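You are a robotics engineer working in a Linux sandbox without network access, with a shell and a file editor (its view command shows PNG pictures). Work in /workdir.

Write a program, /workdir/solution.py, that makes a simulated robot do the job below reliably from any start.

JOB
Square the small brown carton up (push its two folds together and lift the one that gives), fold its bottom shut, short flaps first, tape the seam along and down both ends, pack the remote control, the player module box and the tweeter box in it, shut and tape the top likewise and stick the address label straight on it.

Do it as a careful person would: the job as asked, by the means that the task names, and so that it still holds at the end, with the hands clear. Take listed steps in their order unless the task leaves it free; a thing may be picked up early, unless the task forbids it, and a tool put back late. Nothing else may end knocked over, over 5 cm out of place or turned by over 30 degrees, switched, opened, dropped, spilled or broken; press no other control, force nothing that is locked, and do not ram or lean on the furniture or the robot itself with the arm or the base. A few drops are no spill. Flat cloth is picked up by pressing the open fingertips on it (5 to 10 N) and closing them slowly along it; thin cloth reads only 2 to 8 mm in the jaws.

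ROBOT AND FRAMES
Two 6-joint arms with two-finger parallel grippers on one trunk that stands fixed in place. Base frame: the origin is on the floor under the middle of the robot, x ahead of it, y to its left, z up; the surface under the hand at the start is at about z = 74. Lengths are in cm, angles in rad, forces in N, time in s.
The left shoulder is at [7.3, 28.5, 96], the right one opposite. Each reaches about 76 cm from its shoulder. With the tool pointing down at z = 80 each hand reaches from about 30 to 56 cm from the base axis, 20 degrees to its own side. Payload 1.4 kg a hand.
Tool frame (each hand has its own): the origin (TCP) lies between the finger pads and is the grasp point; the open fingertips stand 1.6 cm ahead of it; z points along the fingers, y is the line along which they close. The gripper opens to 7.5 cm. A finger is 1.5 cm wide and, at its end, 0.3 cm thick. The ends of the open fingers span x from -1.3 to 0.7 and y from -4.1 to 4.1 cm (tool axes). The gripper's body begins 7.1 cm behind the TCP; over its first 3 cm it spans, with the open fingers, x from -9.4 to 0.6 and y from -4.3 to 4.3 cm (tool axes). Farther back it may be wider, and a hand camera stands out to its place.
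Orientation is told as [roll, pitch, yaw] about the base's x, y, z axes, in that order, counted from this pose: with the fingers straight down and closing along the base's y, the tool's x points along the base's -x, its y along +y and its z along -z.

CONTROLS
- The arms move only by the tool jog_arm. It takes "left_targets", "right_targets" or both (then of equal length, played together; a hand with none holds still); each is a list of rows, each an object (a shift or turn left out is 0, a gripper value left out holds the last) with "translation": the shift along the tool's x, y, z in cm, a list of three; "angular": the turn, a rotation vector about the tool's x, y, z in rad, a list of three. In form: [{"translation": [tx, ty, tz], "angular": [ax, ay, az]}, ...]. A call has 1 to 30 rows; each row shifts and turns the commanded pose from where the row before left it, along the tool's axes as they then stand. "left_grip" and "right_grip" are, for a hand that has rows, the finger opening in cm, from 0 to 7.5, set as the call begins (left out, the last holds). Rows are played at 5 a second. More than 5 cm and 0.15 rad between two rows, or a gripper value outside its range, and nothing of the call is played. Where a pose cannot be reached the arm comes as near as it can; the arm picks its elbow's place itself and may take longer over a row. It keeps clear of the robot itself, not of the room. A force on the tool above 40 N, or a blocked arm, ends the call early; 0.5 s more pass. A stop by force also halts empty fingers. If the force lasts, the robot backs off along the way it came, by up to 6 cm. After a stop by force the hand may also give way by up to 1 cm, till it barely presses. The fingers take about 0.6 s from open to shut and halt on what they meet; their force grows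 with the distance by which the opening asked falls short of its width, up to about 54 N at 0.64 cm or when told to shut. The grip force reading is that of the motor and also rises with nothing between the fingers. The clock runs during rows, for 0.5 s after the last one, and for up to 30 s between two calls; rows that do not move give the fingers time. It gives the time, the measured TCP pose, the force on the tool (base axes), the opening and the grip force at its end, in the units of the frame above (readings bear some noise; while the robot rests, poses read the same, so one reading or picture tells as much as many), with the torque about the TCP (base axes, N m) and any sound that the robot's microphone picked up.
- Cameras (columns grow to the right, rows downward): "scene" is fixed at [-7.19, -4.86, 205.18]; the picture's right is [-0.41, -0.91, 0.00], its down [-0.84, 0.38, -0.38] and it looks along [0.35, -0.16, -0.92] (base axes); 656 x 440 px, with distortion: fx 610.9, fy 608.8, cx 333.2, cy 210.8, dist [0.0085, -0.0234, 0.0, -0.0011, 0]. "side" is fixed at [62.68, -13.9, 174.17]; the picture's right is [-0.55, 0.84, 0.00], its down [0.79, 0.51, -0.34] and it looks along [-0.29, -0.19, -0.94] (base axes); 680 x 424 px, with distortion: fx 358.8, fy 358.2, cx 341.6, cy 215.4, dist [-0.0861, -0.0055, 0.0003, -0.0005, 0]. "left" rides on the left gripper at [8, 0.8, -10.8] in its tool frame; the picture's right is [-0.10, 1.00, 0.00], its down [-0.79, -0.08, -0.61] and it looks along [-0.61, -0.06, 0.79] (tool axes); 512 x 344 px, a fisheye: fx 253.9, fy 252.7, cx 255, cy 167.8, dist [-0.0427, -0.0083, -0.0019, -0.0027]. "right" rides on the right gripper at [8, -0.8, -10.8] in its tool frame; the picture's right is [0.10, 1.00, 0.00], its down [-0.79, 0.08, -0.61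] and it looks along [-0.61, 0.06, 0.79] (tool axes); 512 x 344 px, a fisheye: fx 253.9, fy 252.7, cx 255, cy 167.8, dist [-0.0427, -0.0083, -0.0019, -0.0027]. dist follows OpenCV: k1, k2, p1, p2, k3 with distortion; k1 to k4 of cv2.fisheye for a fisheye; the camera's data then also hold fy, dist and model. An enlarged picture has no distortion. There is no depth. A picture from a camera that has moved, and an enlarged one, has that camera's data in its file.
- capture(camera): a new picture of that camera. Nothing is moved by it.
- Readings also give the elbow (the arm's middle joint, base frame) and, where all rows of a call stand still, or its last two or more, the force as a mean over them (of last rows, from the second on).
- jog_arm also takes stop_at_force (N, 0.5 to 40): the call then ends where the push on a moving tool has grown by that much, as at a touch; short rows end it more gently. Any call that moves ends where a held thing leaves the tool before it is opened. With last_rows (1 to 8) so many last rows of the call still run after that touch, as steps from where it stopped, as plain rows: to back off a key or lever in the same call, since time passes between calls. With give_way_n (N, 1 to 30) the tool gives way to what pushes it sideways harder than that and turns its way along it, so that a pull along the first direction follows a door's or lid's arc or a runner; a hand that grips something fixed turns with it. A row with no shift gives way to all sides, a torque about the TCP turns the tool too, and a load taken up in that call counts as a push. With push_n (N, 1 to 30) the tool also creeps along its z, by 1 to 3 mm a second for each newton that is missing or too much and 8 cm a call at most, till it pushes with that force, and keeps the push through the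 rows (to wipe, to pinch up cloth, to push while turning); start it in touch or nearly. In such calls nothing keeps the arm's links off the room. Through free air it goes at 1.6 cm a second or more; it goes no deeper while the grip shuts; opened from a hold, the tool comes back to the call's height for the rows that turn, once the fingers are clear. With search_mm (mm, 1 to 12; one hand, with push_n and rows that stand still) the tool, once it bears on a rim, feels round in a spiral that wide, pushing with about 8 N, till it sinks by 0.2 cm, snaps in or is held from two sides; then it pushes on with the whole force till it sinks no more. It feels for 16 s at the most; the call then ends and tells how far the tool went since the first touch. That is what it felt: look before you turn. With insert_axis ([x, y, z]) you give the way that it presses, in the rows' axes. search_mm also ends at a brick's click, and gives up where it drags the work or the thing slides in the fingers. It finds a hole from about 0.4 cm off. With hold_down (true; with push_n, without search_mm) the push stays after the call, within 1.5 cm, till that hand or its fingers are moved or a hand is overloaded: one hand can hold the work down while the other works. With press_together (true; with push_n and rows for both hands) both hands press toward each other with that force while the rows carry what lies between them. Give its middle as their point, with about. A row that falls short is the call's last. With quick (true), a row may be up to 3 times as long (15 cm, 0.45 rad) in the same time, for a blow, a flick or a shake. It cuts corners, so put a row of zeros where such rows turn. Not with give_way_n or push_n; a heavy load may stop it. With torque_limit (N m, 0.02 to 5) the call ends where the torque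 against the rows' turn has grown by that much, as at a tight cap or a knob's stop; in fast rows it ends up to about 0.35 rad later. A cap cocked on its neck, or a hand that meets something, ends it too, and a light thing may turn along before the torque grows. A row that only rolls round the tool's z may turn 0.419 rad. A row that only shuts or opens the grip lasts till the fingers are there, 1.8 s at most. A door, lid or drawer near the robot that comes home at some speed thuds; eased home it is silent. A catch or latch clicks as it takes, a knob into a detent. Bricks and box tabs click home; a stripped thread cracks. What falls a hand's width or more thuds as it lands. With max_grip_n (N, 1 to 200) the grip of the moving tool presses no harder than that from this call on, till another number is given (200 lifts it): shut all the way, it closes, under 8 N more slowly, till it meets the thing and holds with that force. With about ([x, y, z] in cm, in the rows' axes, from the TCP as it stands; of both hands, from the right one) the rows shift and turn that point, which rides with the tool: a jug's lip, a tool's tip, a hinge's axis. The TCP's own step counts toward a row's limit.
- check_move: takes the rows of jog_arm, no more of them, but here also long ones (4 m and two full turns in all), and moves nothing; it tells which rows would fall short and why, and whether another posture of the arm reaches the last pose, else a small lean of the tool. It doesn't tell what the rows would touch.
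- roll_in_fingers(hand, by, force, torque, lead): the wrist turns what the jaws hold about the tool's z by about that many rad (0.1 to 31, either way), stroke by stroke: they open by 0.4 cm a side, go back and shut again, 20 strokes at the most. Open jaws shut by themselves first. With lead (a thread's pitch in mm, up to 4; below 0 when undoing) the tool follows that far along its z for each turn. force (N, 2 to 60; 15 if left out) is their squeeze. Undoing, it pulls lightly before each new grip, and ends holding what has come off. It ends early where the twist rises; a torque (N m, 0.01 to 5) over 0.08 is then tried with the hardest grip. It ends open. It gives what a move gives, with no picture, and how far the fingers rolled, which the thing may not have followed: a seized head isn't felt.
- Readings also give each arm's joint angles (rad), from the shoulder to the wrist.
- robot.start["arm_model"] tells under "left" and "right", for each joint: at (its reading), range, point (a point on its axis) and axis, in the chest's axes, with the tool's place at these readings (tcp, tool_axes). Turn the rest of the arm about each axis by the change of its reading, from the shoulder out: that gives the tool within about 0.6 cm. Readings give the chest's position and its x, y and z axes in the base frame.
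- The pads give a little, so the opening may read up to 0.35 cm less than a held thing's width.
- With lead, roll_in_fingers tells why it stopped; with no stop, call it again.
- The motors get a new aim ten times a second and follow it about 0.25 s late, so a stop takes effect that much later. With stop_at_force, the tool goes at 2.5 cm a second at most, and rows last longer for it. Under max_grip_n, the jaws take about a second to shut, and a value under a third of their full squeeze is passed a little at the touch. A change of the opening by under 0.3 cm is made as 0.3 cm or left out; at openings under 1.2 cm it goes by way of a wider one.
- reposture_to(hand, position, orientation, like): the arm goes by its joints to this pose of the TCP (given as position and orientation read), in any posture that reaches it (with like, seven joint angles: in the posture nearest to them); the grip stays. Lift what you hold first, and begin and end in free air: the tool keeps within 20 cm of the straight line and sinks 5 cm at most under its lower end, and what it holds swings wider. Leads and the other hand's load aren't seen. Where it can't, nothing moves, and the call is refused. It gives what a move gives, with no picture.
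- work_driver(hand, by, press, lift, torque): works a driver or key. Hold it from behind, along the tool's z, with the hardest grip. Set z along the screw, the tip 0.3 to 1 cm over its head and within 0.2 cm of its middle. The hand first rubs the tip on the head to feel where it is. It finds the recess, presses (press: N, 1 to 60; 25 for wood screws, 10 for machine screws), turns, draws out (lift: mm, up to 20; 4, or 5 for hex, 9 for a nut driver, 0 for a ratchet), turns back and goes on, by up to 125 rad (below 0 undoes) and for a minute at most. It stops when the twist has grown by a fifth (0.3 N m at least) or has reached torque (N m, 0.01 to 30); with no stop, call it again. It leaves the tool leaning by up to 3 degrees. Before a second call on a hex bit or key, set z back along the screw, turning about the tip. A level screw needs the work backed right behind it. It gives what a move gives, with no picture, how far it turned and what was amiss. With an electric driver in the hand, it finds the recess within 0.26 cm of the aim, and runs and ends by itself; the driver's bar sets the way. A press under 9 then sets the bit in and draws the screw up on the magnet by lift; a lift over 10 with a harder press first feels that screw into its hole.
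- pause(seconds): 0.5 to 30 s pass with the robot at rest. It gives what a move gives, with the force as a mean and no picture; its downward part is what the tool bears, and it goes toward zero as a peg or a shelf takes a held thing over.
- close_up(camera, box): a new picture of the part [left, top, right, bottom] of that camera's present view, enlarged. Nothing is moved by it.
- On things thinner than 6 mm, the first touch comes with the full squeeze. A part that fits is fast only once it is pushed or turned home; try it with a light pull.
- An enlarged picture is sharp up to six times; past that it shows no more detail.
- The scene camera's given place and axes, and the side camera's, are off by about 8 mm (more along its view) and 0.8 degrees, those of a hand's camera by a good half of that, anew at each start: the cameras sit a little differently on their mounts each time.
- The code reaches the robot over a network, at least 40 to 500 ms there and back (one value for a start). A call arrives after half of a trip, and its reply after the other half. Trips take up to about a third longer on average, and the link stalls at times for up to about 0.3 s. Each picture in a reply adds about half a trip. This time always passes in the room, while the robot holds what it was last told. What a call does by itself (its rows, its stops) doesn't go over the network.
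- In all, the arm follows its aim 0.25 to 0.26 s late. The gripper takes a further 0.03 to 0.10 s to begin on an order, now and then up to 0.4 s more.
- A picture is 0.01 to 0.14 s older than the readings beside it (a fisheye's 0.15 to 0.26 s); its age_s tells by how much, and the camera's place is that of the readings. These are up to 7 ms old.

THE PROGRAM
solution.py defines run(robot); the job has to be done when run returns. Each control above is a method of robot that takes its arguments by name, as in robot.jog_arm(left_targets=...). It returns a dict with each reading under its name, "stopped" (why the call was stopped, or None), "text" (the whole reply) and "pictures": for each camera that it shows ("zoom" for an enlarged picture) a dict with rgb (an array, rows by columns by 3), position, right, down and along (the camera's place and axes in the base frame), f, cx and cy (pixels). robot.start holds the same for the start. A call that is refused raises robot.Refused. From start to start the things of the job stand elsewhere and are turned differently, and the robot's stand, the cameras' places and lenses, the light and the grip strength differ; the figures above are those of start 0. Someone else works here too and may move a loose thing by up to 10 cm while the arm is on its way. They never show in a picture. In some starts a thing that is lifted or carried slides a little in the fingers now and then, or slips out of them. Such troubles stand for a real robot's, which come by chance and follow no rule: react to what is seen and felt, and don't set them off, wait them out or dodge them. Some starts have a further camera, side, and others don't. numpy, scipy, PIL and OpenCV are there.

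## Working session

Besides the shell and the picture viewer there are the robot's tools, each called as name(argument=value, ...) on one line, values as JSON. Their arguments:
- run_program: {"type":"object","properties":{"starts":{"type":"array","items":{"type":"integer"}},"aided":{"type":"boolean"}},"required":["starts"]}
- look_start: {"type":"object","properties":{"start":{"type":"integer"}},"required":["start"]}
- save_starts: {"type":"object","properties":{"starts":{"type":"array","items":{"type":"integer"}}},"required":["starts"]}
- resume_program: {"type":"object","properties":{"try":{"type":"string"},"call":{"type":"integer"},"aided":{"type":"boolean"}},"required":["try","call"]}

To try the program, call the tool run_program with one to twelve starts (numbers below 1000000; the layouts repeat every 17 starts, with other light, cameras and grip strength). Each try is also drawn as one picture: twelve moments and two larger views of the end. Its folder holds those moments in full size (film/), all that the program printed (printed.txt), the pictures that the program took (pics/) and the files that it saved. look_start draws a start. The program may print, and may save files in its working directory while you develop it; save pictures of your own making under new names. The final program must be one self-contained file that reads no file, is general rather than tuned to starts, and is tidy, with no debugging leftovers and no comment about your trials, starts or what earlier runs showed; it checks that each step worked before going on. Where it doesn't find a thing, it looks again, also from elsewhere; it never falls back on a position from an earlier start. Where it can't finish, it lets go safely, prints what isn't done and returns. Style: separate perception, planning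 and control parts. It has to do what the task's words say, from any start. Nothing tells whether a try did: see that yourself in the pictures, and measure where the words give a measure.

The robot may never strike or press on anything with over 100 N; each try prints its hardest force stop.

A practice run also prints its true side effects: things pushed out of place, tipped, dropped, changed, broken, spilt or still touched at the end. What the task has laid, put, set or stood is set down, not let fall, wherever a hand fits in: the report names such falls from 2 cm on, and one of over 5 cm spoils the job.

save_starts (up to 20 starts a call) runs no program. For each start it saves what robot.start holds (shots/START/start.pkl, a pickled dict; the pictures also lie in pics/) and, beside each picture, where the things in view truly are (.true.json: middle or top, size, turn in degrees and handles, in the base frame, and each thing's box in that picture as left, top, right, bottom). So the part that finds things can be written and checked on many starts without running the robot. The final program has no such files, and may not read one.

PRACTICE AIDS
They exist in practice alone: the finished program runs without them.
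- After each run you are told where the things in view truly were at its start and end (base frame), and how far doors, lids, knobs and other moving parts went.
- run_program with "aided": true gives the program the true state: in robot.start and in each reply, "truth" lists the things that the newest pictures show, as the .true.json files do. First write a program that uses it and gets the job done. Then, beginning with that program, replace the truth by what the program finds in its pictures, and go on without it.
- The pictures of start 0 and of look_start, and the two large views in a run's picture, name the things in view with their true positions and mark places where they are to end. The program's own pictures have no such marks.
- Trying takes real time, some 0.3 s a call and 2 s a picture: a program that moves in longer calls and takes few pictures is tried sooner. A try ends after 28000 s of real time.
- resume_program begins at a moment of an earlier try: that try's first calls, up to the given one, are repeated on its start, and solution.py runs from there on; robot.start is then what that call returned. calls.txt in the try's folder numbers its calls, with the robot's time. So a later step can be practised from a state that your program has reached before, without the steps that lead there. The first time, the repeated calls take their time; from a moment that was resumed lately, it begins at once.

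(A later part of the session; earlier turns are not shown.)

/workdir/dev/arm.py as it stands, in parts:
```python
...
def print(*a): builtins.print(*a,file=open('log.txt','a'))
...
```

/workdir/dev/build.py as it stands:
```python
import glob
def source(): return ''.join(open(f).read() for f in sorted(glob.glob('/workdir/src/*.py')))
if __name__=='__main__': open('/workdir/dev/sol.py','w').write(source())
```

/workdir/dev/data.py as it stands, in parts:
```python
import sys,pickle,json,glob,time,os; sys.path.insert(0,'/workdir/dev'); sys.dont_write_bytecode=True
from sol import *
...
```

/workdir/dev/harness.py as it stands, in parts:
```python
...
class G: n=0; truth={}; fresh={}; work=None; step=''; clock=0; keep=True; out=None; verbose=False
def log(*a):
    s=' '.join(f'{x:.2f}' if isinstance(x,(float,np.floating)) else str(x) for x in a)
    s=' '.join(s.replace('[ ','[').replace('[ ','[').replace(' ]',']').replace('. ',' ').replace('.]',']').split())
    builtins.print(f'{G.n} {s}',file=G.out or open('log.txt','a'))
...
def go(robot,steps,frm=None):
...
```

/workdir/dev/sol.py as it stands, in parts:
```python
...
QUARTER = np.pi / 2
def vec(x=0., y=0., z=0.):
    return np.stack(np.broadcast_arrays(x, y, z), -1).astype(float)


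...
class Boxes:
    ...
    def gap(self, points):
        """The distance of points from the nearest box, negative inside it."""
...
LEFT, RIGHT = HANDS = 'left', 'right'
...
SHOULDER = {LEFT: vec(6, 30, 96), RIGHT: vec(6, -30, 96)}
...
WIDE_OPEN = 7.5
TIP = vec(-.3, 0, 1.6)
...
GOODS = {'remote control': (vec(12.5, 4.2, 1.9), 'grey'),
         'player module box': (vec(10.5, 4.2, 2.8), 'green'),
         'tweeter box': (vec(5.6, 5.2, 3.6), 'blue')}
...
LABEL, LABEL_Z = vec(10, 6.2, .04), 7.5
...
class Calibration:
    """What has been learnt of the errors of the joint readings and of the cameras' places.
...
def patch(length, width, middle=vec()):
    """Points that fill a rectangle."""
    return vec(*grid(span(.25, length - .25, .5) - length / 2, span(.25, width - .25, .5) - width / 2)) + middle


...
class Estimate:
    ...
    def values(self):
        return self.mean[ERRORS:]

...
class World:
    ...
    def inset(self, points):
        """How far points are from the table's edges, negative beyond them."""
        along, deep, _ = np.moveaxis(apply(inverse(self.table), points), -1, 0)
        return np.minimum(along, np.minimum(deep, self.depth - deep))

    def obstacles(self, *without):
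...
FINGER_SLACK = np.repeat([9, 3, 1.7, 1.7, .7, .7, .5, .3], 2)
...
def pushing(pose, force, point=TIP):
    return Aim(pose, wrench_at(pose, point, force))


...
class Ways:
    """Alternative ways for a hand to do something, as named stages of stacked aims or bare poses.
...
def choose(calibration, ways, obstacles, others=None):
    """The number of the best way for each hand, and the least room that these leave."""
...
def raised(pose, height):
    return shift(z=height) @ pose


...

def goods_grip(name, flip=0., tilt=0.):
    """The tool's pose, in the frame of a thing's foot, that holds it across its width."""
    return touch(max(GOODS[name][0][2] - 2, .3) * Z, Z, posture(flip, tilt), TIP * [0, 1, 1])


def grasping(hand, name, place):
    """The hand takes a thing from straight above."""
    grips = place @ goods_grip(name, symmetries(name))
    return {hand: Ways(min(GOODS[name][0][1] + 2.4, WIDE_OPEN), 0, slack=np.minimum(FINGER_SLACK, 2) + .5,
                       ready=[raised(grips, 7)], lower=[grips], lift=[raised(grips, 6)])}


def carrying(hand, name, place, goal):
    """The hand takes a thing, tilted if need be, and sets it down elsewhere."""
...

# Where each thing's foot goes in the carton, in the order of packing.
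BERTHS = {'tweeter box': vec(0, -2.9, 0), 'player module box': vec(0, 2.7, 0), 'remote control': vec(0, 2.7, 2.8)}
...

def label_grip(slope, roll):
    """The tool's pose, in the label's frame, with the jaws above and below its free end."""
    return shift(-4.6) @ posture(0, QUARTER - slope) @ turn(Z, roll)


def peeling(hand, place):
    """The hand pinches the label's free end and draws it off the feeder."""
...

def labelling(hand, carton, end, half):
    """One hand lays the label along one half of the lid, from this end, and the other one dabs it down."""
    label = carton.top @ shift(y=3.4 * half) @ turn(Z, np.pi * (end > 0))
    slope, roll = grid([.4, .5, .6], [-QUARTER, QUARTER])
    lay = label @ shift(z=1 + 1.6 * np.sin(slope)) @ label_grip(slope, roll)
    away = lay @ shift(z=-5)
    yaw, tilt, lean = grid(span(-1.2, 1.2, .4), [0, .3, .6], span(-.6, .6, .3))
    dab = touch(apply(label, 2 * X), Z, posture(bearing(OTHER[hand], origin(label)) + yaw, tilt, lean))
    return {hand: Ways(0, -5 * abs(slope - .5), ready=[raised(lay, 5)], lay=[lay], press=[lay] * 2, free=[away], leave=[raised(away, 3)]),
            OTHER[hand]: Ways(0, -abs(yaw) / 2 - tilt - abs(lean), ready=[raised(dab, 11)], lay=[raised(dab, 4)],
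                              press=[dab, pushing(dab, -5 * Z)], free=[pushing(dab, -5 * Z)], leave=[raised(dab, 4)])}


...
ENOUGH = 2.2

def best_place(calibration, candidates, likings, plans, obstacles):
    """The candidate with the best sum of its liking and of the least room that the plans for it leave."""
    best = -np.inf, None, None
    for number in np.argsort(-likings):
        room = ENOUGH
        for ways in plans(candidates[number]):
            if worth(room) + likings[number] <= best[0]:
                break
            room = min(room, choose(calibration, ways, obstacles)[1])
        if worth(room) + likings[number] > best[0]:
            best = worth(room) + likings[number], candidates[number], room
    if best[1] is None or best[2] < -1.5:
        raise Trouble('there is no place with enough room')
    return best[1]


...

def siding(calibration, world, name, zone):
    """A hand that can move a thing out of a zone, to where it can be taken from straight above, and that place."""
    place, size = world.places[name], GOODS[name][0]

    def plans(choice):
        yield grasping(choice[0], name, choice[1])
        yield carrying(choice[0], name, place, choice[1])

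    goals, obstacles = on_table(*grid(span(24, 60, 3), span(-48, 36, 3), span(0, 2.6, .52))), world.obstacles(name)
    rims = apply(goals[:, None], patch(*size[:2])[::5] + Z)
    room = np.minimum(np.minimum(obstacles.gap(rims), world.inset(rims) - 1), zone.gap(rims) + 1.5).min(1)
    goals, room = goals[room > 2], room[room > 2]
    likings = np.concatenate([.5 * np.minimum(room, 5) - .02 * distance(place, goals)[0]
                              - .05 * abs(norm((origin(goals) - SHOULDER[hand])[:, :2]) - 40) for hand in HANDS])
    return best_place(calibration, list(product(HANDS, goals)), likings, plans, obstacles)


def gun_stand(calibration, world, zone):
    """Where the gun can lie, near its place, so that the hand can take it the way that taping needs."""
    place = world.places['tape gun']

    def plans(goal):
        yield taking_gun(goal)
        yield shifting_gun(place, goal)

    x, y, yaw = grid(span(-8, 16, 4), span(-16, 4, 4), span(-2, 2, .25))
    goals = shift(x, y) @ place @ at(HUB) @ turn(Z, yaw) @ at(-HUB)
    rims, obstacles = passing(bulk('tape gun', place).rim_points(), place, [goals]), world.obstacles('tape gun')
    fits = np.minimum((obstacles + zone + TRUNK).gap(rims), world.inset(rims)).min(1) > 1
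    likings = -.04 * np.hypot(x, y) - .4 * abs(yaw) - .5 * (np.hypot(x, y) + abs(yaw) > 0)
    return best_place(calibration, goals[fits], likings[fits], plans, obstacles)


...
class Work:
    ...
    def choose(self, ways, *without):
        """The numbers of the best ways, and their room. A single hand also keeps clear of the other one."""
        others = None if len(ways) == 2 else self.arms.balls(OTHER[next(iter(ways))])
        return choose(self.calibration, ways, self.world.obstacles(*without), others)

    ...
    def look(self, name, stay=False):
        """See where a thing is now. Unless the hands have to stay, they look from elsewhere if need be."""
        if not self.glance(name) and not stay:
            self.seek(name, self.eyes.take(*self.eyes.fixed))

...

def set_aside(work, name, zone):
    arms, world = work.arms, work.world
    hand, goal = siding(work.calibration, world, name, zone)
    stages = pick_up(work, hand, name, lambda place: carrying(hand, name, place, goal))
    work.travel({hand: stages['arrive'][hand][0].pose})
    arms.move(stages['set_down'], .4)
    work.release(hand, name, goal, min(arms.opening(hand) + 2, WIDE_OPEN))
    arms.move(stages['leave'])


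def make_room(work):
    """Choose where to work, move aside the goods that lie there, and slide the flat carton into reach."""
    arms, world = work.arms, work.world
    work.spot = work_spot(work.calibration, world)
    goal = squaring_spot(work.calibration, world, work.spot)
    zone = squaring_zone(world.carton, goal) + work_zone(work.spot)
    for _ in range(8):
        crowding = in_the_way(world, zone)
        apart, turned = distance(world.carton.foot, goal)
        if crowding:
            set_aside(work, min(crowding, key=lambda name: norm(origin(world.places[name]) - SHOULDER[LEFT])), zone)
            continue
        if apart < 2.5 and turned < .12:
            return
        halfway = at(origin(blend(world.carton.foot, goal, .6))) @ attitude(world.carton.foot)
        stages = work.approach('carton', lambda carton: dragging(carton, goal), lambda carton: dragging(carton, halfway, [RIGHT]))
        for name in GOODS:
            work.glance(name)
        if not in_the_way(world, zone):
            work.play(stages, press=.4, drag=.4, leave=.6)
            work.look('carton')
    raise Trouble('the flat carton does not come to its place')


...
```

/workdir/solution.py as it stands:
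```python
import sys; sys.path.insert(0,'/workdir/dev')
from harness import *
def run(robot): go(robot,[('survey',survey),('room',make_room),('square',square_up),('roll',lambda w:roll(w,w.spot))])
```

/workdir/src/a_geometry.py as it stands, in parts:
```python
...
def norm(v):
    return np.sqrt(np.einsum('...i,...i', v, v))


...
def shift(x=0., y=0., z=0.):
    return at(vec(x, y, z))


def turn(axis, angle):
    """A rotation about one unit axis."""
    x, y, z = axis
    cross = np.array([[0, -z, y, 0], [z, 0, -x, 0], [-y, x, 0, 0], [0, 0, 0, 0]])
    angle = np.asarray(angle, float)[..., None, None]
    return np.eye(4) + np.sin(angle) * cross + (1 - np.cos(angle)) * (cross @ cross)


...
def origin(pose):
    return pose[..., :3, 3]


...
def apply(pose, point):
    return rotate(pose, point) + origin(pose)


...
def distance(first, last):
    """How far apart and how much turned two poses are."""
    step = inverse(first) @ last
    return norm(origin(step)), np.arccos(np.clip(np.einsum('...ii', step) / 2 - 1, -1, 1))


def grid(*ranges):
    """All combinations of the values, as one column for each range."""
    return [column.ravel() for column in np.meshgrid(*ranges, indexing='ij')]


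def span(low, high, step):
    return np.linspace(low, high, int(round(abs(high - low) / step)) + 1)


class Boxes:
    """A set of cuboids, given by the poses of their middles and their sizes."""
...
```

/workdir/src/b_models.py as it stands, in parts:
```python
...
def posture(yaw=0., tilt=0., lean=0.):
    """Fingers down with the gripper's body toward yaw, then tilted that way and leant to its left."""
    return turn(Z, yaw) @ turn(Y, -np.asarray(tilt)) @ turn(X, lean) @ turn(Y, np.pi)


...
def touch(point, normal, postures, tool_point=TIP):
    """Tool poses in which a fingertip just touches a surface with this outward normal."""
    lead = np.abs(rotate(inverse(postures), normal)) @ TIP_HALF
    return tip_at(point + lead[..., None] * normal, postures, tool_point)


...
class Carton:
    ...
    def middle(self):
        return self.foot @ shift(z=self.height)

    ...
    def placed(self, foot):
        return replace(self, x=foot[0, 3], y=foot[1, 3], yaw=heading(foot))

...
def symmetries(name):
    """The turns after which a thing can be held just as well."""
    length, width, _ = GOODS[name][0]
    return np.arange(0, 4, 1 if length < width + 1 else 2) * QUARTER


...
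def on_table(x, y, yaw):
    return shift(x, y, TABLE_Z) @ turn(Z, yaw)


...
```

```bash
cd /workdir && python3 - <<'E'
import sys,os; sys.path.insert(0,'/workdir/dev'); from ed import *
sub('g_',"""leave=.6)
            work.look('carton')""","""leave=.6)
            world.carton = world.carton.placed(goal if LEFT in stages['drag'] else halfway)
            work.look('carton')""")
E
python3 dev/build.py; cat > tmp/s4.py <<'E'
import sys; sys.path.insert(0,'/workdir/dev')
from data import *
W=pickle.load(open('/workdir/tmp/worlds.pkl','rb')); cal=Calibration()
for n,w in W.items():
    w.held=set(); w.clutter=Boxes(); o=[]
    for g in GOODS:
        p=w.places[g]; ob=w.obstacles(g)
        o+=[g[:3],origin(p)[:2].round().astype(int),*[f'{choose(cal,f,ob)[1]:.1f}' for h in HANDS for f in (grasping(h,g,p),carrying(h,g,p,p))],'|']
    print(n,*o,'label',*[f"{choose(cal,peeling(h,w.places['label']),w.obstacles('label','carton',*GOODS))[1]:.1f}" for h in HANDS])
pickle.dump(W,open('/workdir/tmp/worlds.pkl','wb'))
E
python3 tmp/s4.py
```

```text
0 rem [ 53 -27] -18.0 -11.4 2.7 2.9 | pla [ 52 -10] -6.0 0.2 -2.0 2.9 | twe [41 -7] -1.5 3.0 3.0 3.0 | label 1.3 -11.6
1 rem [ 50 -16] -7.6 1.1 1.9 2.1 | pla [52 10] -1.6 2.9 -5.0 2.9 | twe [55 -5] -5.2 3.0 -0.9 3.0 | label 3.0 -3.7
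2 rem [49 15] 2.7 2.9 -6.9 0.4 | pla [39 40] 2.2 2.2 -21.8 -13.5 | twe [31 22] 3.0 3.0 -3.7 1.7 | label -0.1 -6.6
3 rem [50 -2] -1.5 -1.0 -3.4 3.0 | pla [ 52 -24] -13.7 -2.5 1.6 2.4 | twe [ 38 -11] 1.5 3.0 3.0 3.0 | label 3.0 3.0
4 rem [50  3] -2.6 3.0 -1.6 -0.4 | pla [59  8] -9.2 3.0 -11.6 -9.5 | twe [36 -1] 3.0 3.0 3.0 3.0 | label 3.0 3.0
5 rem [48 -2] -3.7 3.0 2.2 2.2 | pla [47 18] 3.0 3.0 -11.1 2.9 | twe [52  7] 1.1 3.0 -4.2 3.0 | label -2.1 -20.7
6 rem [ 56 -10] -10.6 -10.2 -5.3 -0.1 | pla [52 -1] -1.4 1.4 -3.1 3.0 | twe [70 -6] -16.2 -5.0 -11.8 -3.8 | label 2.6 -6.8
7 rem [ 48 -17] -11.9 -0.2 0.2 0.2 | pla [49  8] -0.6 3.0 -4.6 -4.5 | twe [33 -6] 3.0 3.0 3.0 3.0 | label 3.0 -5.1
8 rem [42  7] 2.7 2.9 -0.2 3.0 | pla [32 -6] 3.0 3.0 3.0 3.0 | twe [48 -6] -3.2 3.0 1.2 3.0 | label 3.0 3.0
9 rem [40 22] 1.9 2.9 -11.4 1.9 | pla [24 26] 3.0 3.0 -4.1 2.1 | twe [32 34] 3.0 3.0 -12.4 -1.7 | label 1.9 1.4
10 rem [38 -3] 2.4 2.9 2.7 2.9 | pla [42 12] 3.0 3.0 -6.7 3.0 | twe [58  5] -4.0 3.0 -7.3 1.6 | label 1.3 -12.6
11 rem [ 56 -10] -10.7 0.7 0.3 0.7 | pla [40  0] 2.4 3.0 3.0 3.0 | twe [56 10] 0.7 3.0 -11.1 1.1 | label 3.0 -1.0
12 rem [46 34] 1.9 2.9 -19.8 -11.4 | pla [36 23] 3.0 3.0 -7.4 -6.2 | twe [35 36] 3.0 3.0 -15.1 -3.9 | label 3.0 0.9
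13 rem [49 -3] -6.1 3.0 1.7 1.7 | pla [55  7] -5.6 3.0 -5.4 2.9 | twe [67 10] -8.2 0.9 -16.4 -5.6 | label 3.0 -5.1
14 rem [45 -6] -4.0 3.0 2.7 2.9 | pla [53  7] 1.3 2.7 -11.6 3.0 | twe [ 56 -20] -14.0 -2.6 0.1 3.0 | label -0.4 3.0
15 rem [ 37 -14] -5.2 2.5 2.7 2.7 | pla [30 -4] 3.0 3.0 3.0 3.0 | twe [42 -5] 0.5 3.0 2.7 3.0 | label 3.0 -4.0
16 rem [40 -2] 1.5 2.9 2.7 2.7 | pla [54 10] 1.4 2.0 -6.6 1.4 | twe [48  1] 1.6 3.0 1.2 3.0 | label 3.0 3.0
```

```bash
cd /workdir && python3 - <<'E'
import sys,os; sys.path.insert(0,'/workdir/dev'); from ed import *
cut('d2','def goods_grip','# Where each thing','''def goods_grip(name, yaw=0., tilt=0., lean=0., short=0.):
    """The tool's pose, in the frame of a thing's foot, that holds it across its width, so far short of its middle."""
    return turn(Z, yaw) @ touch(vec(-short, 0, max(GOODS[name][0][2] - 2, .3) + 2 * abs(lean)), Z, posture(0, tilt, lean), TIP * Z)


def taking(name, liking, grips, **later):
    return Ways(min(GOODS[name][0][1] + 2.4, WIDE_OPEN), liking, slack=np.minimum(FINGER_SLACK, 2) + .5,
                ready=[raised(grips, 3) @ shift(z=-4)], lower=[grips], lift=[raised(grips, 4) @ shift(z=-2)], **later)


def grasping(hand, name, place):
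    """The hand takes a thing from straight above."""
    return {hand: taking(name, 0, place @ goods_grip(name, symmetries(name)))}


def carrying(hand, name, place, goal):
    """The hand takes a thing, at a slant if need be, and sets it down elsewhere."""
    yaw, tilt, lean, short, end = grid(symmetries(name), span(-.2, 1, .15), [-.15, 0, .15], [0, GOODS[name][0][0] / 4], [0, np.pi])
    grips, drops = place @ goods_grip(name, yaw, tilt, lean, short), goal @ goods_grip(name, yaw + end, tilt, lean, short)
    return {hand: taking(name, -abs(tilt) - 8 * abs(lean) - .3 * short, grips, arrive=[raised(drops, 4) @ shift(z=-2)],
                         set_down=[raised(drops, 1), pushing(drops, -Z)], leave=[raised(drops, 3) @ shift(z=-3)])}


''')
cut('d2','def label_grip','def labelling','''def label_grip(slope, roll, skew):
    """The tool's pose, in the label's frame, with the jaws above and below its free end."""
    return shift(-4.6) @ posture(skew, QUARTER - slope) @ turn(Z, roll)


def peeling(hand, place):
    """The hand pinches the label's free end and draws it off the feeder."""
    slope, roll, skew = grid(span(.25, .55, .1), [-QUARTER, QUARTER], span(-.4, .4, .2))

    def grip(back=0., up=0.):
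        return place @ shift(-back, 0, LABEL_Z + .6 + up) @ label_grip(slope, roll, skew)

    return {hand: Ways(3, -5 * abs(slope - .45) - 5 * abs(skew), ready=[grip(5, 1)], reach=[grip()], peel=[grip(8), grip(9, 3)])}


''')
cut('d3','def siding','def gun_stand','''def siding(calibration, world, name, zone, upright):
    """A hand that can move a thing out of a zone, and a place for it; if so asked, one to take it from straight above."""
    place, size, obstacles = world.places[name], GOODS[name][0], world.obstacles(name)
    rooms = {hand: choose(calibration, carrying(hand, name, place, place), obstacles)[1] for hand in HANDS}
    hands = [hand for hand in HANDS if rooms[hand] >= min(max(rooms.values()), 1)]

    def plans(choice):
        yield carrying(choice[0], name, place, choice[1])
        if upright:
            yield grasping(choice[0], name, choice[1])

    goals = on_table(*grid(span(21, 69, 3), span(-54, 42, 3), span(0, 2.6, .52)))
    rims = apply(goals[:, None], patch(*size[:2])[::5] + Z)
    room = np.minimum(np.minimum(obstacles.gap(rims), world.inset(rims) - 1), zone.gap(rims) + 1.5).min(1)
    goals, room = goals[room > 2], room[room > 2]
    likings = np.concatenate([.5 * np.minimum(room, 5) - .01 * distance(place, goals)[0]
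                              - .1 * abs(norm((origin(goals) - SHOULDER[hand])[:, :2]) - 40) for hand in hands])
    return best_place(calibration, list(product(hands, goals)), likings, plans, obstacles, min(max(rooms.values()), ENOUGH))


''')
sub('d3','def best_place(calibration, candidates, likings, plans, obstacles):','def best_place(calibration, candidates, likings, plans, obstacles, enough=ENOUGH):')
sub('d3','room = ENOUGH','room = enough'); sub('d3','in np.argsort(-likings):','in np.argsort(-likings)[:400]:')
sub('g_','def set_aside(work, name, zone):','def set_aside(work, name, zone, upright=False):'); sub('g_','name, zone)\n    stages','name, zone, upright)\n    stages')
E
python3 dev/build.py; python3 tmp/s4.py | egrep '^(2|5|6|7|11|13) '; python3 dev/fake.py $(seq 0 16) 2>&1 | egrep -e '--|FAIL|end' | paste -sd' ' | sed 's/-- /\n/g'
```

```text
2 rem [49 15] 2.7 2.8 -6.9 2.6 | pla [39 40] 2.2 2.3 -21.8 -5.9 | twe [31 22] 3.0 3.0 -3.7 2.0 | label 3.0 -1.3
5 rem [48 -2] -3.7 3.0 2.2 2.2 | pla [47 18] 3.0 3.0 -11.1 2.9 | twe [52  7] 1.1 3.0 -4.2 3.0 | label 2.0 -12.2
6 rem [ 56 -10] -10.6 -5.6 -5.3 0.6 | pla [52 -1] -1.4 2.8 -3.1 3.0 | twe [70 -6] -16.2 0.6 -11.8 -2.0 | label 2.6 -1.5
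7 rem [ 48 -17] -11.9 0.7 0.2 1.3 | pla [49  8] -0.6 3.0 -4.6 -0.3 | twe [33 -6] 3.0 3.0 3.0 3.0 | label 3.0 3.0
11 rem [ 56 -10] -10.7 1.8 0.3 1.8 | pla [40  0] 2.4 3.0 3.0 3.0 | twe [56 10] 0.7 3.0 -11.1 2.6 | label 3.0 2.8
13 rem [49 -3] -6.1 3.0 1.7 1.7 | pla [55  7] -5.6 3.0 -5.4 3.0 | twe [67 10] -8.2 2.3 -16.4 -0.8 | label 3.0 2.7

0 45 == end t=103 cpu=6 
1 29 == end t=77 cpu=11 
2 21 == end t=62 cpu=17 
3 37 == end t=97 cpu=23 
4 29 == end t=76 cpu=31 
5 38 == end t=97 cpu=57 
6 33 == end t=85 cpu=61 
7 37 == end t=96 cpu=74 
8 46 == end t=115 cpu=83 
9 21 == end t=59 cpu=88 
10 29 == end t=76 cpu=93 
11 37 == end t=88 cpu=102 
12 21 == end t=59 cpu=107 
13 29 == end t=76 cpu=111 
14 29 == end t=75 cpu=118 
15 45 == end t=118 cpu=129 
16 37 == end t=91 cpu=143
```

```bash
cd /workdir && cat > solution.py <<'E'
import sys; sys.path.insert(0,'/workdir/dev')
from harness import *
G.show=('drag','pinch','squeeze','lift','push','bend','swing','leave')
def run(robot): go(robot,[('survey',survey),('room',make_room),('square',square_up),('roll',lambda w:roll(w,w.spot))])
E
cat > dev/logs.sh <<'E'
#!/bin/bash
# logs of the latest run (or of run $1), optionally filtered by $2
cd /workdir/runs; r=${1:-$(ls | tail -1 | cut -c1-3)}
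for d in ${r}_*; do echo "## $d"; egrep "${2:-.}" $d/log.txt | cut -c1-${W:-170} | tail -${N:-200}; done
E
chmod +x dev/logs.sh
```

```text
(no output)
```

run_program(starts=[0,2,4,7], aided=true)

```text
start 0: the program ran to its end; ended at 97 s after 57 calls; force stops 0; side effects: none; picture: runs/047_start0/film.png
truly, at the start (base frame, cm): small brown carton middle [29.0, -20.1, 74.2], turned -108.0 degrees; remote control middle [52.7, -26.6, 74.9], turned 166.0 degrees; small brown carton inside top [25.0, -18.8, 81.3], turned -108.0 degrees; player module box middle [52.0, -10.0, 75.4], turned 14.0 degrees; tweeter box middle [40.9, -7.2, 75.8], turned -176.0 degrees; address label middle [69.0, -8.2, 81.5], turned -141.0 degrees; small brown carton back wall middle [24.6, -33.4, 75.1], turned to 178.0 degrees (shut 90.0, open 0.0); small brown carton back top flap middle [32.6, -36.0, 75.1], turned to 0.0 degrees (shut 90.0, open 0.0); small brown carton back bottom flap middle [16.6, -30.7, 75.1], turned to 0.0 degrees (shut 90.0, open 0.0); small brown carton left bottom flap middle [22.3, -14.7, 74.8], turned to 0.0 degrees (shut 90.0, open 0.0); small brown carton left wall middle [29.9, -17.2, 74.8], turned to 2.0 degrees (shut 90.0, open 0.0); small brown carton front top flap middle [36.9, -22.7, 74.2], turned to 0.0 degrees (shut 90.0, open 0.0); small brown carton front bottom flap middle [21.0, -17.5, 74.2], turned to 0.0 degrees (shut 90.0, open 0.0); small brown carton left top flap middle [37.5, -19.7, 74.8], turned to 0.0 degrees (shut 90.0, open 0.0); red tape gun middle [14.3, -51.4, 76.9], turned -26.0 degrees; carton leaflet middle [56.1, -52.1, 87.3], turned -128.0 degrees
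truly, at the end (base frame, cm): small brown carton middle [29.0, -20.1, 74.2], turned -108.0 degrees; remote control middle [52.6, -21.4, 74.9], turned 170.0 degrees; small brown carton inside top [25.0, -18.8, 81.3], turned -108.0 degrees; player module box middle [59.9, 5.8, 75.4], turned -35.0 degrees; tweeter box middle [47.7, 6.0, 75.8], turned -151.0 degrees; address label middle [69.0, -8.2, 81.5], turned -141.0 degrees; small brown carton front top flap middle [36.9, -22.7, 74.2], turned to 0.0 degrees (shut 90.0, open 0.0); small brown carton left top flap middle [37.5, -19.7, 74.8], turned to 0.0 degrees (shut 90.0, open 0.0); small brown carton back top flap middle [32.6, -36.0, 75.1], turned to 0.0 degrees (shut 90.0, open 0.0); label feeder middle [71.0, -10.8, 77.7], turned -141.0 degrees; carton leaflet middle [56.1, -52.1, 87.3], turned -128.0 degrees; small brown carton right top flap middle [31.3, -38.7, 74.4], turned to -0.0 degrees (shut 90.0, open 0.0); small brown carton left wall middle [29.9, -17.2, 74.8], turned to 2.0 degrees (shut 90.0, open 0.0); small brown carton back wall middle [24.6, -33.4, 75.1], turned to 178.0 degrees (shut 90.0, open 0.0); small brown carton left bottom flap middle [22.3, -14.7, 74.8], turned to 0.0 degrees (shut 90.0, open 0.0); small brown carton front bottom flap middle [21.0, -17.5, 74.2], turned to 0.0 degrees (shut 90.0, open 0.0)
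truly, parts that move: small brown carton back wall turns from 90 (shut) to 0 (open) degrees: 178 at the start, 178 to 178 on the way, 178 at the end; small brown carton back top flap turns from 90 (shut) to 0 (open) degrees: 0 at the start, 0 to 0 on the way, 0 at the end; small brown carton back bottom flap turns from 90 (shut) to 0 (open) degrees: 0 at the start, 0 to 0 on the way, 0 at the end; small brown carton left bottom flap turns from 90 (shut) to 0 (open) degrees: 0 at the start, 0 to 0 on the way, 0 at the end; small brown carton left wall turns from 90 (shut) to 0 (open) degrees: 2 at the start, 2 to 2 on the way, 2 at the end; small brown carton front top flap turns from 90 (shut) to 0 (open) degrees: 0 at the start, 0 to 0 on the way, 0 at the end; small brown carton front bottom flap turns from 90 (shut) to 0 (open) degrees: 0 at the start, 0 to 0 on the way, 0 at the end; small brown carton left top flap turns from 90 (shut) to 0 (open) degrees: 0 at the start, 0 to 0 on the way, 0 at the end

start 2: the program ran to its end; ended at 71 s after 58 calls; force stops 0; side effects: none; picture: runs/047_start2/film.png
truly, at the start (base frame, cm): small brown carton middle [25.4, 3.5, 74.2], turned -82.0 degrees; remote control middle [48.9, 15.4, 74.9], turned 88.0 degrees; small brown carton inside top [21.2, 2.8, 81.3], turned -82.0 degrees; player module box middle [38.6, 40.5, 75.4], turned 109.0 degrees; tweeter box middle [31.4, 21.9, 75.8], turned 38.0 degrees; address label middle [48.4, 37.5, 81.5], turned -86.0 degrees; small brown carton left wall middle [25.0, 6.4, 74.8], turned to 2.0 degrees (shut 90.0, open 0.0); small brown carton left top flap middle [32.9, 7.6, 74.8], turned to 0.0 degrees (shut 90.0, open 0.0); small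 brown carton front top flap middle [33.7, 4.7, 74.2], turned to 0.0 degrees (shut 90.0, open 0.0); small brown carton left bottom flap middle [17.1, 5.3, 74.8], turned to 0.0 degrees (shut 90.0, open 0.0); small brown carton front bottom flap middle [17.1, 2.2, 74.2], turned to 0.0 degrees (shut 90.0, open 0.0); small brown carton back wall middle [27.4, -10.4, 75.1], turned to 178.0 degrees (shut 90.0, open 0.0); small brown carton back top flap middle [35.7, -9.2, 75.1], turned to 0.0 degrees (shut 90.0, open 0.0); small brown carton back bottom flap middle [19.2, -11.6, 75.1], turned to 0.0 degrees (shut 90.0, open 0.0); label feeder middle [51.7, 37.7, 77.7], turned -86.0 degrees; red tape gun middle [35.4, -36.9, 76.9], turned 6.0 degrees
truly, at the end (base frame, cm): small brown carton middle [32.5, -1.1, 74.2], turned -94.0 degrees; remote control middle [48.9, 15.4, 74.9], turned 88.0 degrees; small brown carton inside top [28.3, -0.8, 81.4], turned -94.0 degrees; player module box middle [38.6, 40.5, 75.4], turned 109.0 degrees; tweeter box middle [31.4, 21.9, 75.8], turned 38.0 degrees; address label middle [48.4, 37.5, 81.5], turned -86.0 degrees; small brown carton left wall middle [32.7, 1.9, 74.8], turned to 2.0 degrees (shut 90.0, open 0.0); small brown carton right wall middle [31.4, -18.1, 74.4], turned to 2.0 degrees (shut 90.0, open 0.0); small brown carton back wall middle [31.6, -15.1, 75.1], turned to 178.0 degrees (shut 90.0, open 0.0); small brown carton left bottom flap middle [24.7, 2.4, 74.8], turned to 0.0 degrees (shut 90.0, open 0.0); small brown carton right bottom flap middle [23.4, -17.6, 74.4], turned to -0.1 degrees (shut 90.0, open 0.0); small brown carton left top flap middle [40.7, 1.3, 74.8], turned to 0.0 degrees (shut 90.0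, open 0.0); red tape gun middle [35.4, -36.9, 76.9], turned 6.0 degrees; small brown carton back bottom flap middle [23.2, -14.5, 75.1], turned to 0.1 degrees (shut 90.0, open 0.0); small brown carton front bottom flap middle [24.1, -0.6, 74.2], turned to -0.0 degrees (shut 90.0, open 0.0); small brown carton front top flap middle [40.9, -1.7, 74.2], turned to -0.0 degrees (shut 90.0, open 0.0)
truly, parts that move: small brown carton left wall turns from 90 (shut) to 0 (open) degrees: 2 at the start, 2 to 2 on the way, 2 at the end; small brown carton left top flap turns from 90 (shut) to 0 (open) degrees: 0 at the start, 0 to 0 on the way, 0 at the end; small brown carton front top flap turns from 90 (shut) to 0 (open) degrees: 0 at the start, 0 to 0 on the way, -0 at the end; small brown carton left bottom flap turns from 90 (shut) to 0 (open) degrees: 0 at the start, 0 to 0 on the way, 0 at the end; small brown carton front bottom flap turns from 90 (shut) to 0 (open) degrees: 0 at the start, 0 to 0 on the way, -0 at the end; small brown carton back wall turns from 90 (shut) to 0 (open) degrees: 178 at the start, 178 to 178 on the way, 178 at the end; small brown carton back top flap turns from 90 (shut) to 0 (open) degrees: 0 at the start, 0 to 0 on the way, 0 at the end; small brown carton back bottom flap turns from 90 (shut) to 0 (open) degrees: 0 at the start, 0 to 0.1 on the way, 0.1 at the end

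start 4: the program ran to its end; ended at 88 s after 77 calls; force stops 0; side effects: none; picture: runs/047_start4/film.png
truly, at the start (base frame, cm): small brown carton middle [39.6, -22.9, 74.2], turned -128.0 degrees; remote control middle [50.0, 3.1, 74.9], turned -156.0 degrees; small brown carton inside top [36.3, -20.4, 81.3], turned -128.0 degrees; player module box middle [59.2, 7.9, 75.4], turned -39.0 degrees; tweeter box middle [36.0, -0.9, 75.8], turned -93.0 degrees; address label middle [64.8, -4.7, 81.5], turned -103.0 degrees; small brown carton back bottom flap middle [24.5, -28.9, 75.1], turned to 0.0 degrees (shut 90.0, open 0.0); small brown carton back wall middle [31.1, -34.0, 75.1], turned to 178.0 degrees (shut 90.0, open 0.0); small brown carton front bottom flap middle [33.0, -17.8, 74.2], turned to 0.0 degrees (shut 90.0, open 0.0); small brown carton left bottom flap middle [35.2, -15.7, 74.8], turned to 0.0 degrees (shut 90.0, open 0.0); small brown carton left wall middle [41.5, -20.6, 74.8], turned to 2.0 degrees (shut 90.0, open 0.0); small brown carton back top flap middle [37.8, -39.1, 75.1], turned to 0.0 degrees (shut 90.0, open 0.0); small brown carton front top flap middle [46.3, -28.1, 74.2], turned to 0.0 degrees (shut 90.0, open 0.0); small brown carton left top flap middle [47.8, -25.4, 74.8], turned to 0.0 degrees (shut 90.0, open 0.0); carton leaflet middle [58.2, -46.1, 87.3], turned -136.0 degrees; red tape gun middle [9.5, -55.9, 76.9], turned -15.0 degrees
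truly, at the end (base frame, cm): small brown carton middle [33.6, -19.6, 74.3], turned -94.0 degrees; remote control middle [50.0, 3.1, 74.9], turned -156.0 degrees; small brown carton inside top [29.4, -19.4, 81.5], turned -94.0 degrees; player module box middle [59.2, 7.9, 75.4], turned -39.0 degrees; tweeter box middle [36.0, -0.9, 75.8], turned -93.0 degrees; address label middle [64.8, -4.7, 81.5], turned -103.0 degrees; small brown carton left wall middle [33.8, -16.6, 75.0], turned to 2.0 degrees (shut 90.0, open 0.0); small brown carton back wall middle [32.6, -33.5, 75.0], turned to 178.0 degrees (shut 90.0, open 0.0); small brown carton right bottom flap middle [24.4, -36.0, 74.3], turned to -0.0 degrees (shut 90.0, open 0.0); small brown carton left bottom flap middle [25.8, -16.0, 75.0], turned to 0.0 degrees (shut 90.0, open 0.0); small brown carton left top flap middle [41.8, -17.1, 75.0], turned to 0.0 degrees (shut 90.0, open 0.0); small brown carton back bottom flap middle [24.3, -32.9, 75.0], turned to 0.0 degrees (shut 90.0, open 0.0); small brown carton front bottom flap middle [25.2, -19.0, 74.4], turned to 0.3 degrees (shut 90.0, open 0.0); small brown carton back top flap middle [41.0, -34.1, 75.0], turned to 0.0 degrees (shut 90.0, open 0.0); small brown carton front top flap middle [42.0, -20.1, 74.3], turned to 0.1 degrees (shut 90.0, open 0.0); red tape gun middle [9.5, -55.9, 76.9], turned -15.0 degrees
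truly, parts that move: small brown carton back bottom flap turns from 90 (shut) to 0 (open) degrees: 0 at the start, 0 to 0 on the way, 0 at the end; small brown carton back wall turns from 90 (shut) to 0 (open) degrees: 178 at the start, 178 to 178 on the way, 178 at the end; small brown carton front bottom flap turns from 90 (shut) to 0 (open) degrees: 0 at the start, 0 to 0.3 on the way, 0.3 at the end; small brown carton left bottom flap turns from 90 (shut) to 0 (open) degrees: 0 at the start, 0 to 0 on the way, 0 at the end; small brown carton left wall turns from 90 (shut) to 0 (open) degrees: 2 at the start, 2 to 2 on the way, 2 at the end; small brown carton back top flap turns from 90 (shut) to 0 (open) degrees: 0 at the start, 0 to 0 on the way, 0 at the end; small brown carton front top flap turns from 90 (shut) to 0 (open) degrees: 0 at the start, 0 to 0.1 on the way, 0.1 at the end; small brown carton left top flap turns from 90 (shut) to 0 (open) degrees: 0 at the start, 0 to 0 on the way, 0 at the end

start 7: the program ran to its end; ended at 134 s after 102 calls; force stops 0; side effects: none; picture: runs/047_start7/film.png
truly, at the start (base frame, cm): small brown carton middle [23.8, -21.7, 74.2], turned -123.0 degrees; remote control middle [48.5, -17.2, 74.9], turned -143.0 degrees; small brown carton inside top [20.3, -19.4, 81.3], turned -123.0 degrees; player module box middle [49.4, 7.7, 75.4], turned -43.0 degrees; tweeter box middle [33.3, -6.3, 75.8], turned 35.0 degrees; address label middle [52.7, -6.1, 81.5], turned -136.0 degrees; small brown carton left top flap middle [32.2, -23.6, 74.8], turned to 0.0 degrees (shut 90.0, open 0.0); small brown carton front top flap middle [30.9, -26.3, 74.2], turned to 0.0 degrees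 (shut 90.0, open 0.0); carton leaflet middle [50.6, -45.7, 87.3], turned -127.0 degrees; small brown carton left wall middle [25.5, -19.2, 74.8], turned to 2.0 degrees (shut 90.0, open 0.0); small brown carton back top flap middle [23.2, -38.0, 75.1], turned to 0.0 degrees (shut 90.0, open 0.0); small brown carton left bottom flap middle [18.8, -14.9, 74.8], turned to 0.0 degrees (shut 90.0, open 0.0); small brown carton front bottom flap middle [16.8, -17.2, 74.2], turned to 0.0 degrees (shut 90.0, open 0.0); small brown carton back wall middle [16.2, -33.5, 75.1], turned to 178.0 degrees (shut 90.0, open 0.0); label feeder middle [55.0, -8.5, 77.7], turned -136.0 degrees; small brown carton back bottom flap middle [9.2, -28.9, 75.1], turned to 0.0 degrees (shut 90.0, open 0.0)
truly, at the end (base frame, cm): small brown carton middle [30.7, -11.9, 74.2], turned -97.0 degrees; remote control middle [24.2, -52.4, 74.9], turned -30.0 degrees; small brown carton inside top [26.6, -11.4, 81.4], turned -97.0 degrees; player module box middle [49.4, 7.7, 75.4], turned -43.0 degrees; tweeter box middle [38.7, 9.1, 75.8], turned 89.0 degrees; address label middle [52.7, -6.1, 81.5], turned -136.0 degrees; small brown carton right wall middle [28.7, -28.8, 74.4], turned to 2.0 degrees (shut 90.0, open 0.0); small brown carton left wall middle [31.1, -8.9, 74.8], turned to 2.0 degrees (shut 90.0, open 0.0); small brown carton back wall middle [29.1, -25.8, 75.1], turned to 178.0 degrees (shut 90.0, open 0.0); small brown carton left bottom flap middle [23.2, -7.9, 74.8], turned to 0.0 degrees (shut 90.0, open 0.0); small brown carton right bottom flap middle [20.8, -27.8, 74.4], turned to -0.0 degrees (shut 90.0, open 0.0); small brown carton left top flap middle [39.0, -9.8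, 74.8], turned to 0.0 degrees (shut 90.0, open 0.0); small brown carton back bottom flap middle [20.7, -24.7, 75.1], turned to 0.1 degrees (shut 90.0, open 0.0); small brown carton front bottom flap middle [22.4, -10.9, 74.2], turned to -0.0 degrees (shut 90.0, open 0.0); small brown carton back top flap middle [37.4, -26.8, 75.0], turned to 0.5 degrees (shut 90.0, open 0.0); small brown carton front top flap middle [39.1, -12.9, 74.2], turned to -0.0 degrees (shut 90.0, open 0.0)
truly, parts that move: small brown carton left top flap turns from 90 (shut) to 0 (open) degrees: 0 at the start, 0 to 0 on the way, 0 at the end; small brown carton front top flap turns from 90 (shut) to 0 (open) degrees: 0 at the start, 0 to 0 on the way, -0 at the end; small brown carton left wall turns from 90 (shut) to 0 (open) degrees: 2 at the start, 2 to 2 on the way, 2 at the end; small brown carton back top flap turns from 90 (shut) to 0 (open) degrees: 0 at the start, 0 to 0.6 on the way, 0.5 at the end; small brown carton left bottom flap turns from 90 (shut) to 0 (open) degrees: 0 at the start, 0 to 0 on the way, 0 at the end; small brown carton front bottom flap turns from 90 (shut) to 0 (open) degrees: 0 at the start, 0 to 0 on the way, -0 at the end; small brown carton back wall turns from 90 (shut) to 0 (open) degrees: 178 at the start, 178 to 178 on the way, 178 at the end; small brown carton back bottom flap turns from 90 (shut) to 0 (open) degrees: 0 at the start, 0 to 0.1 on the way, 0.1 at the end
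```

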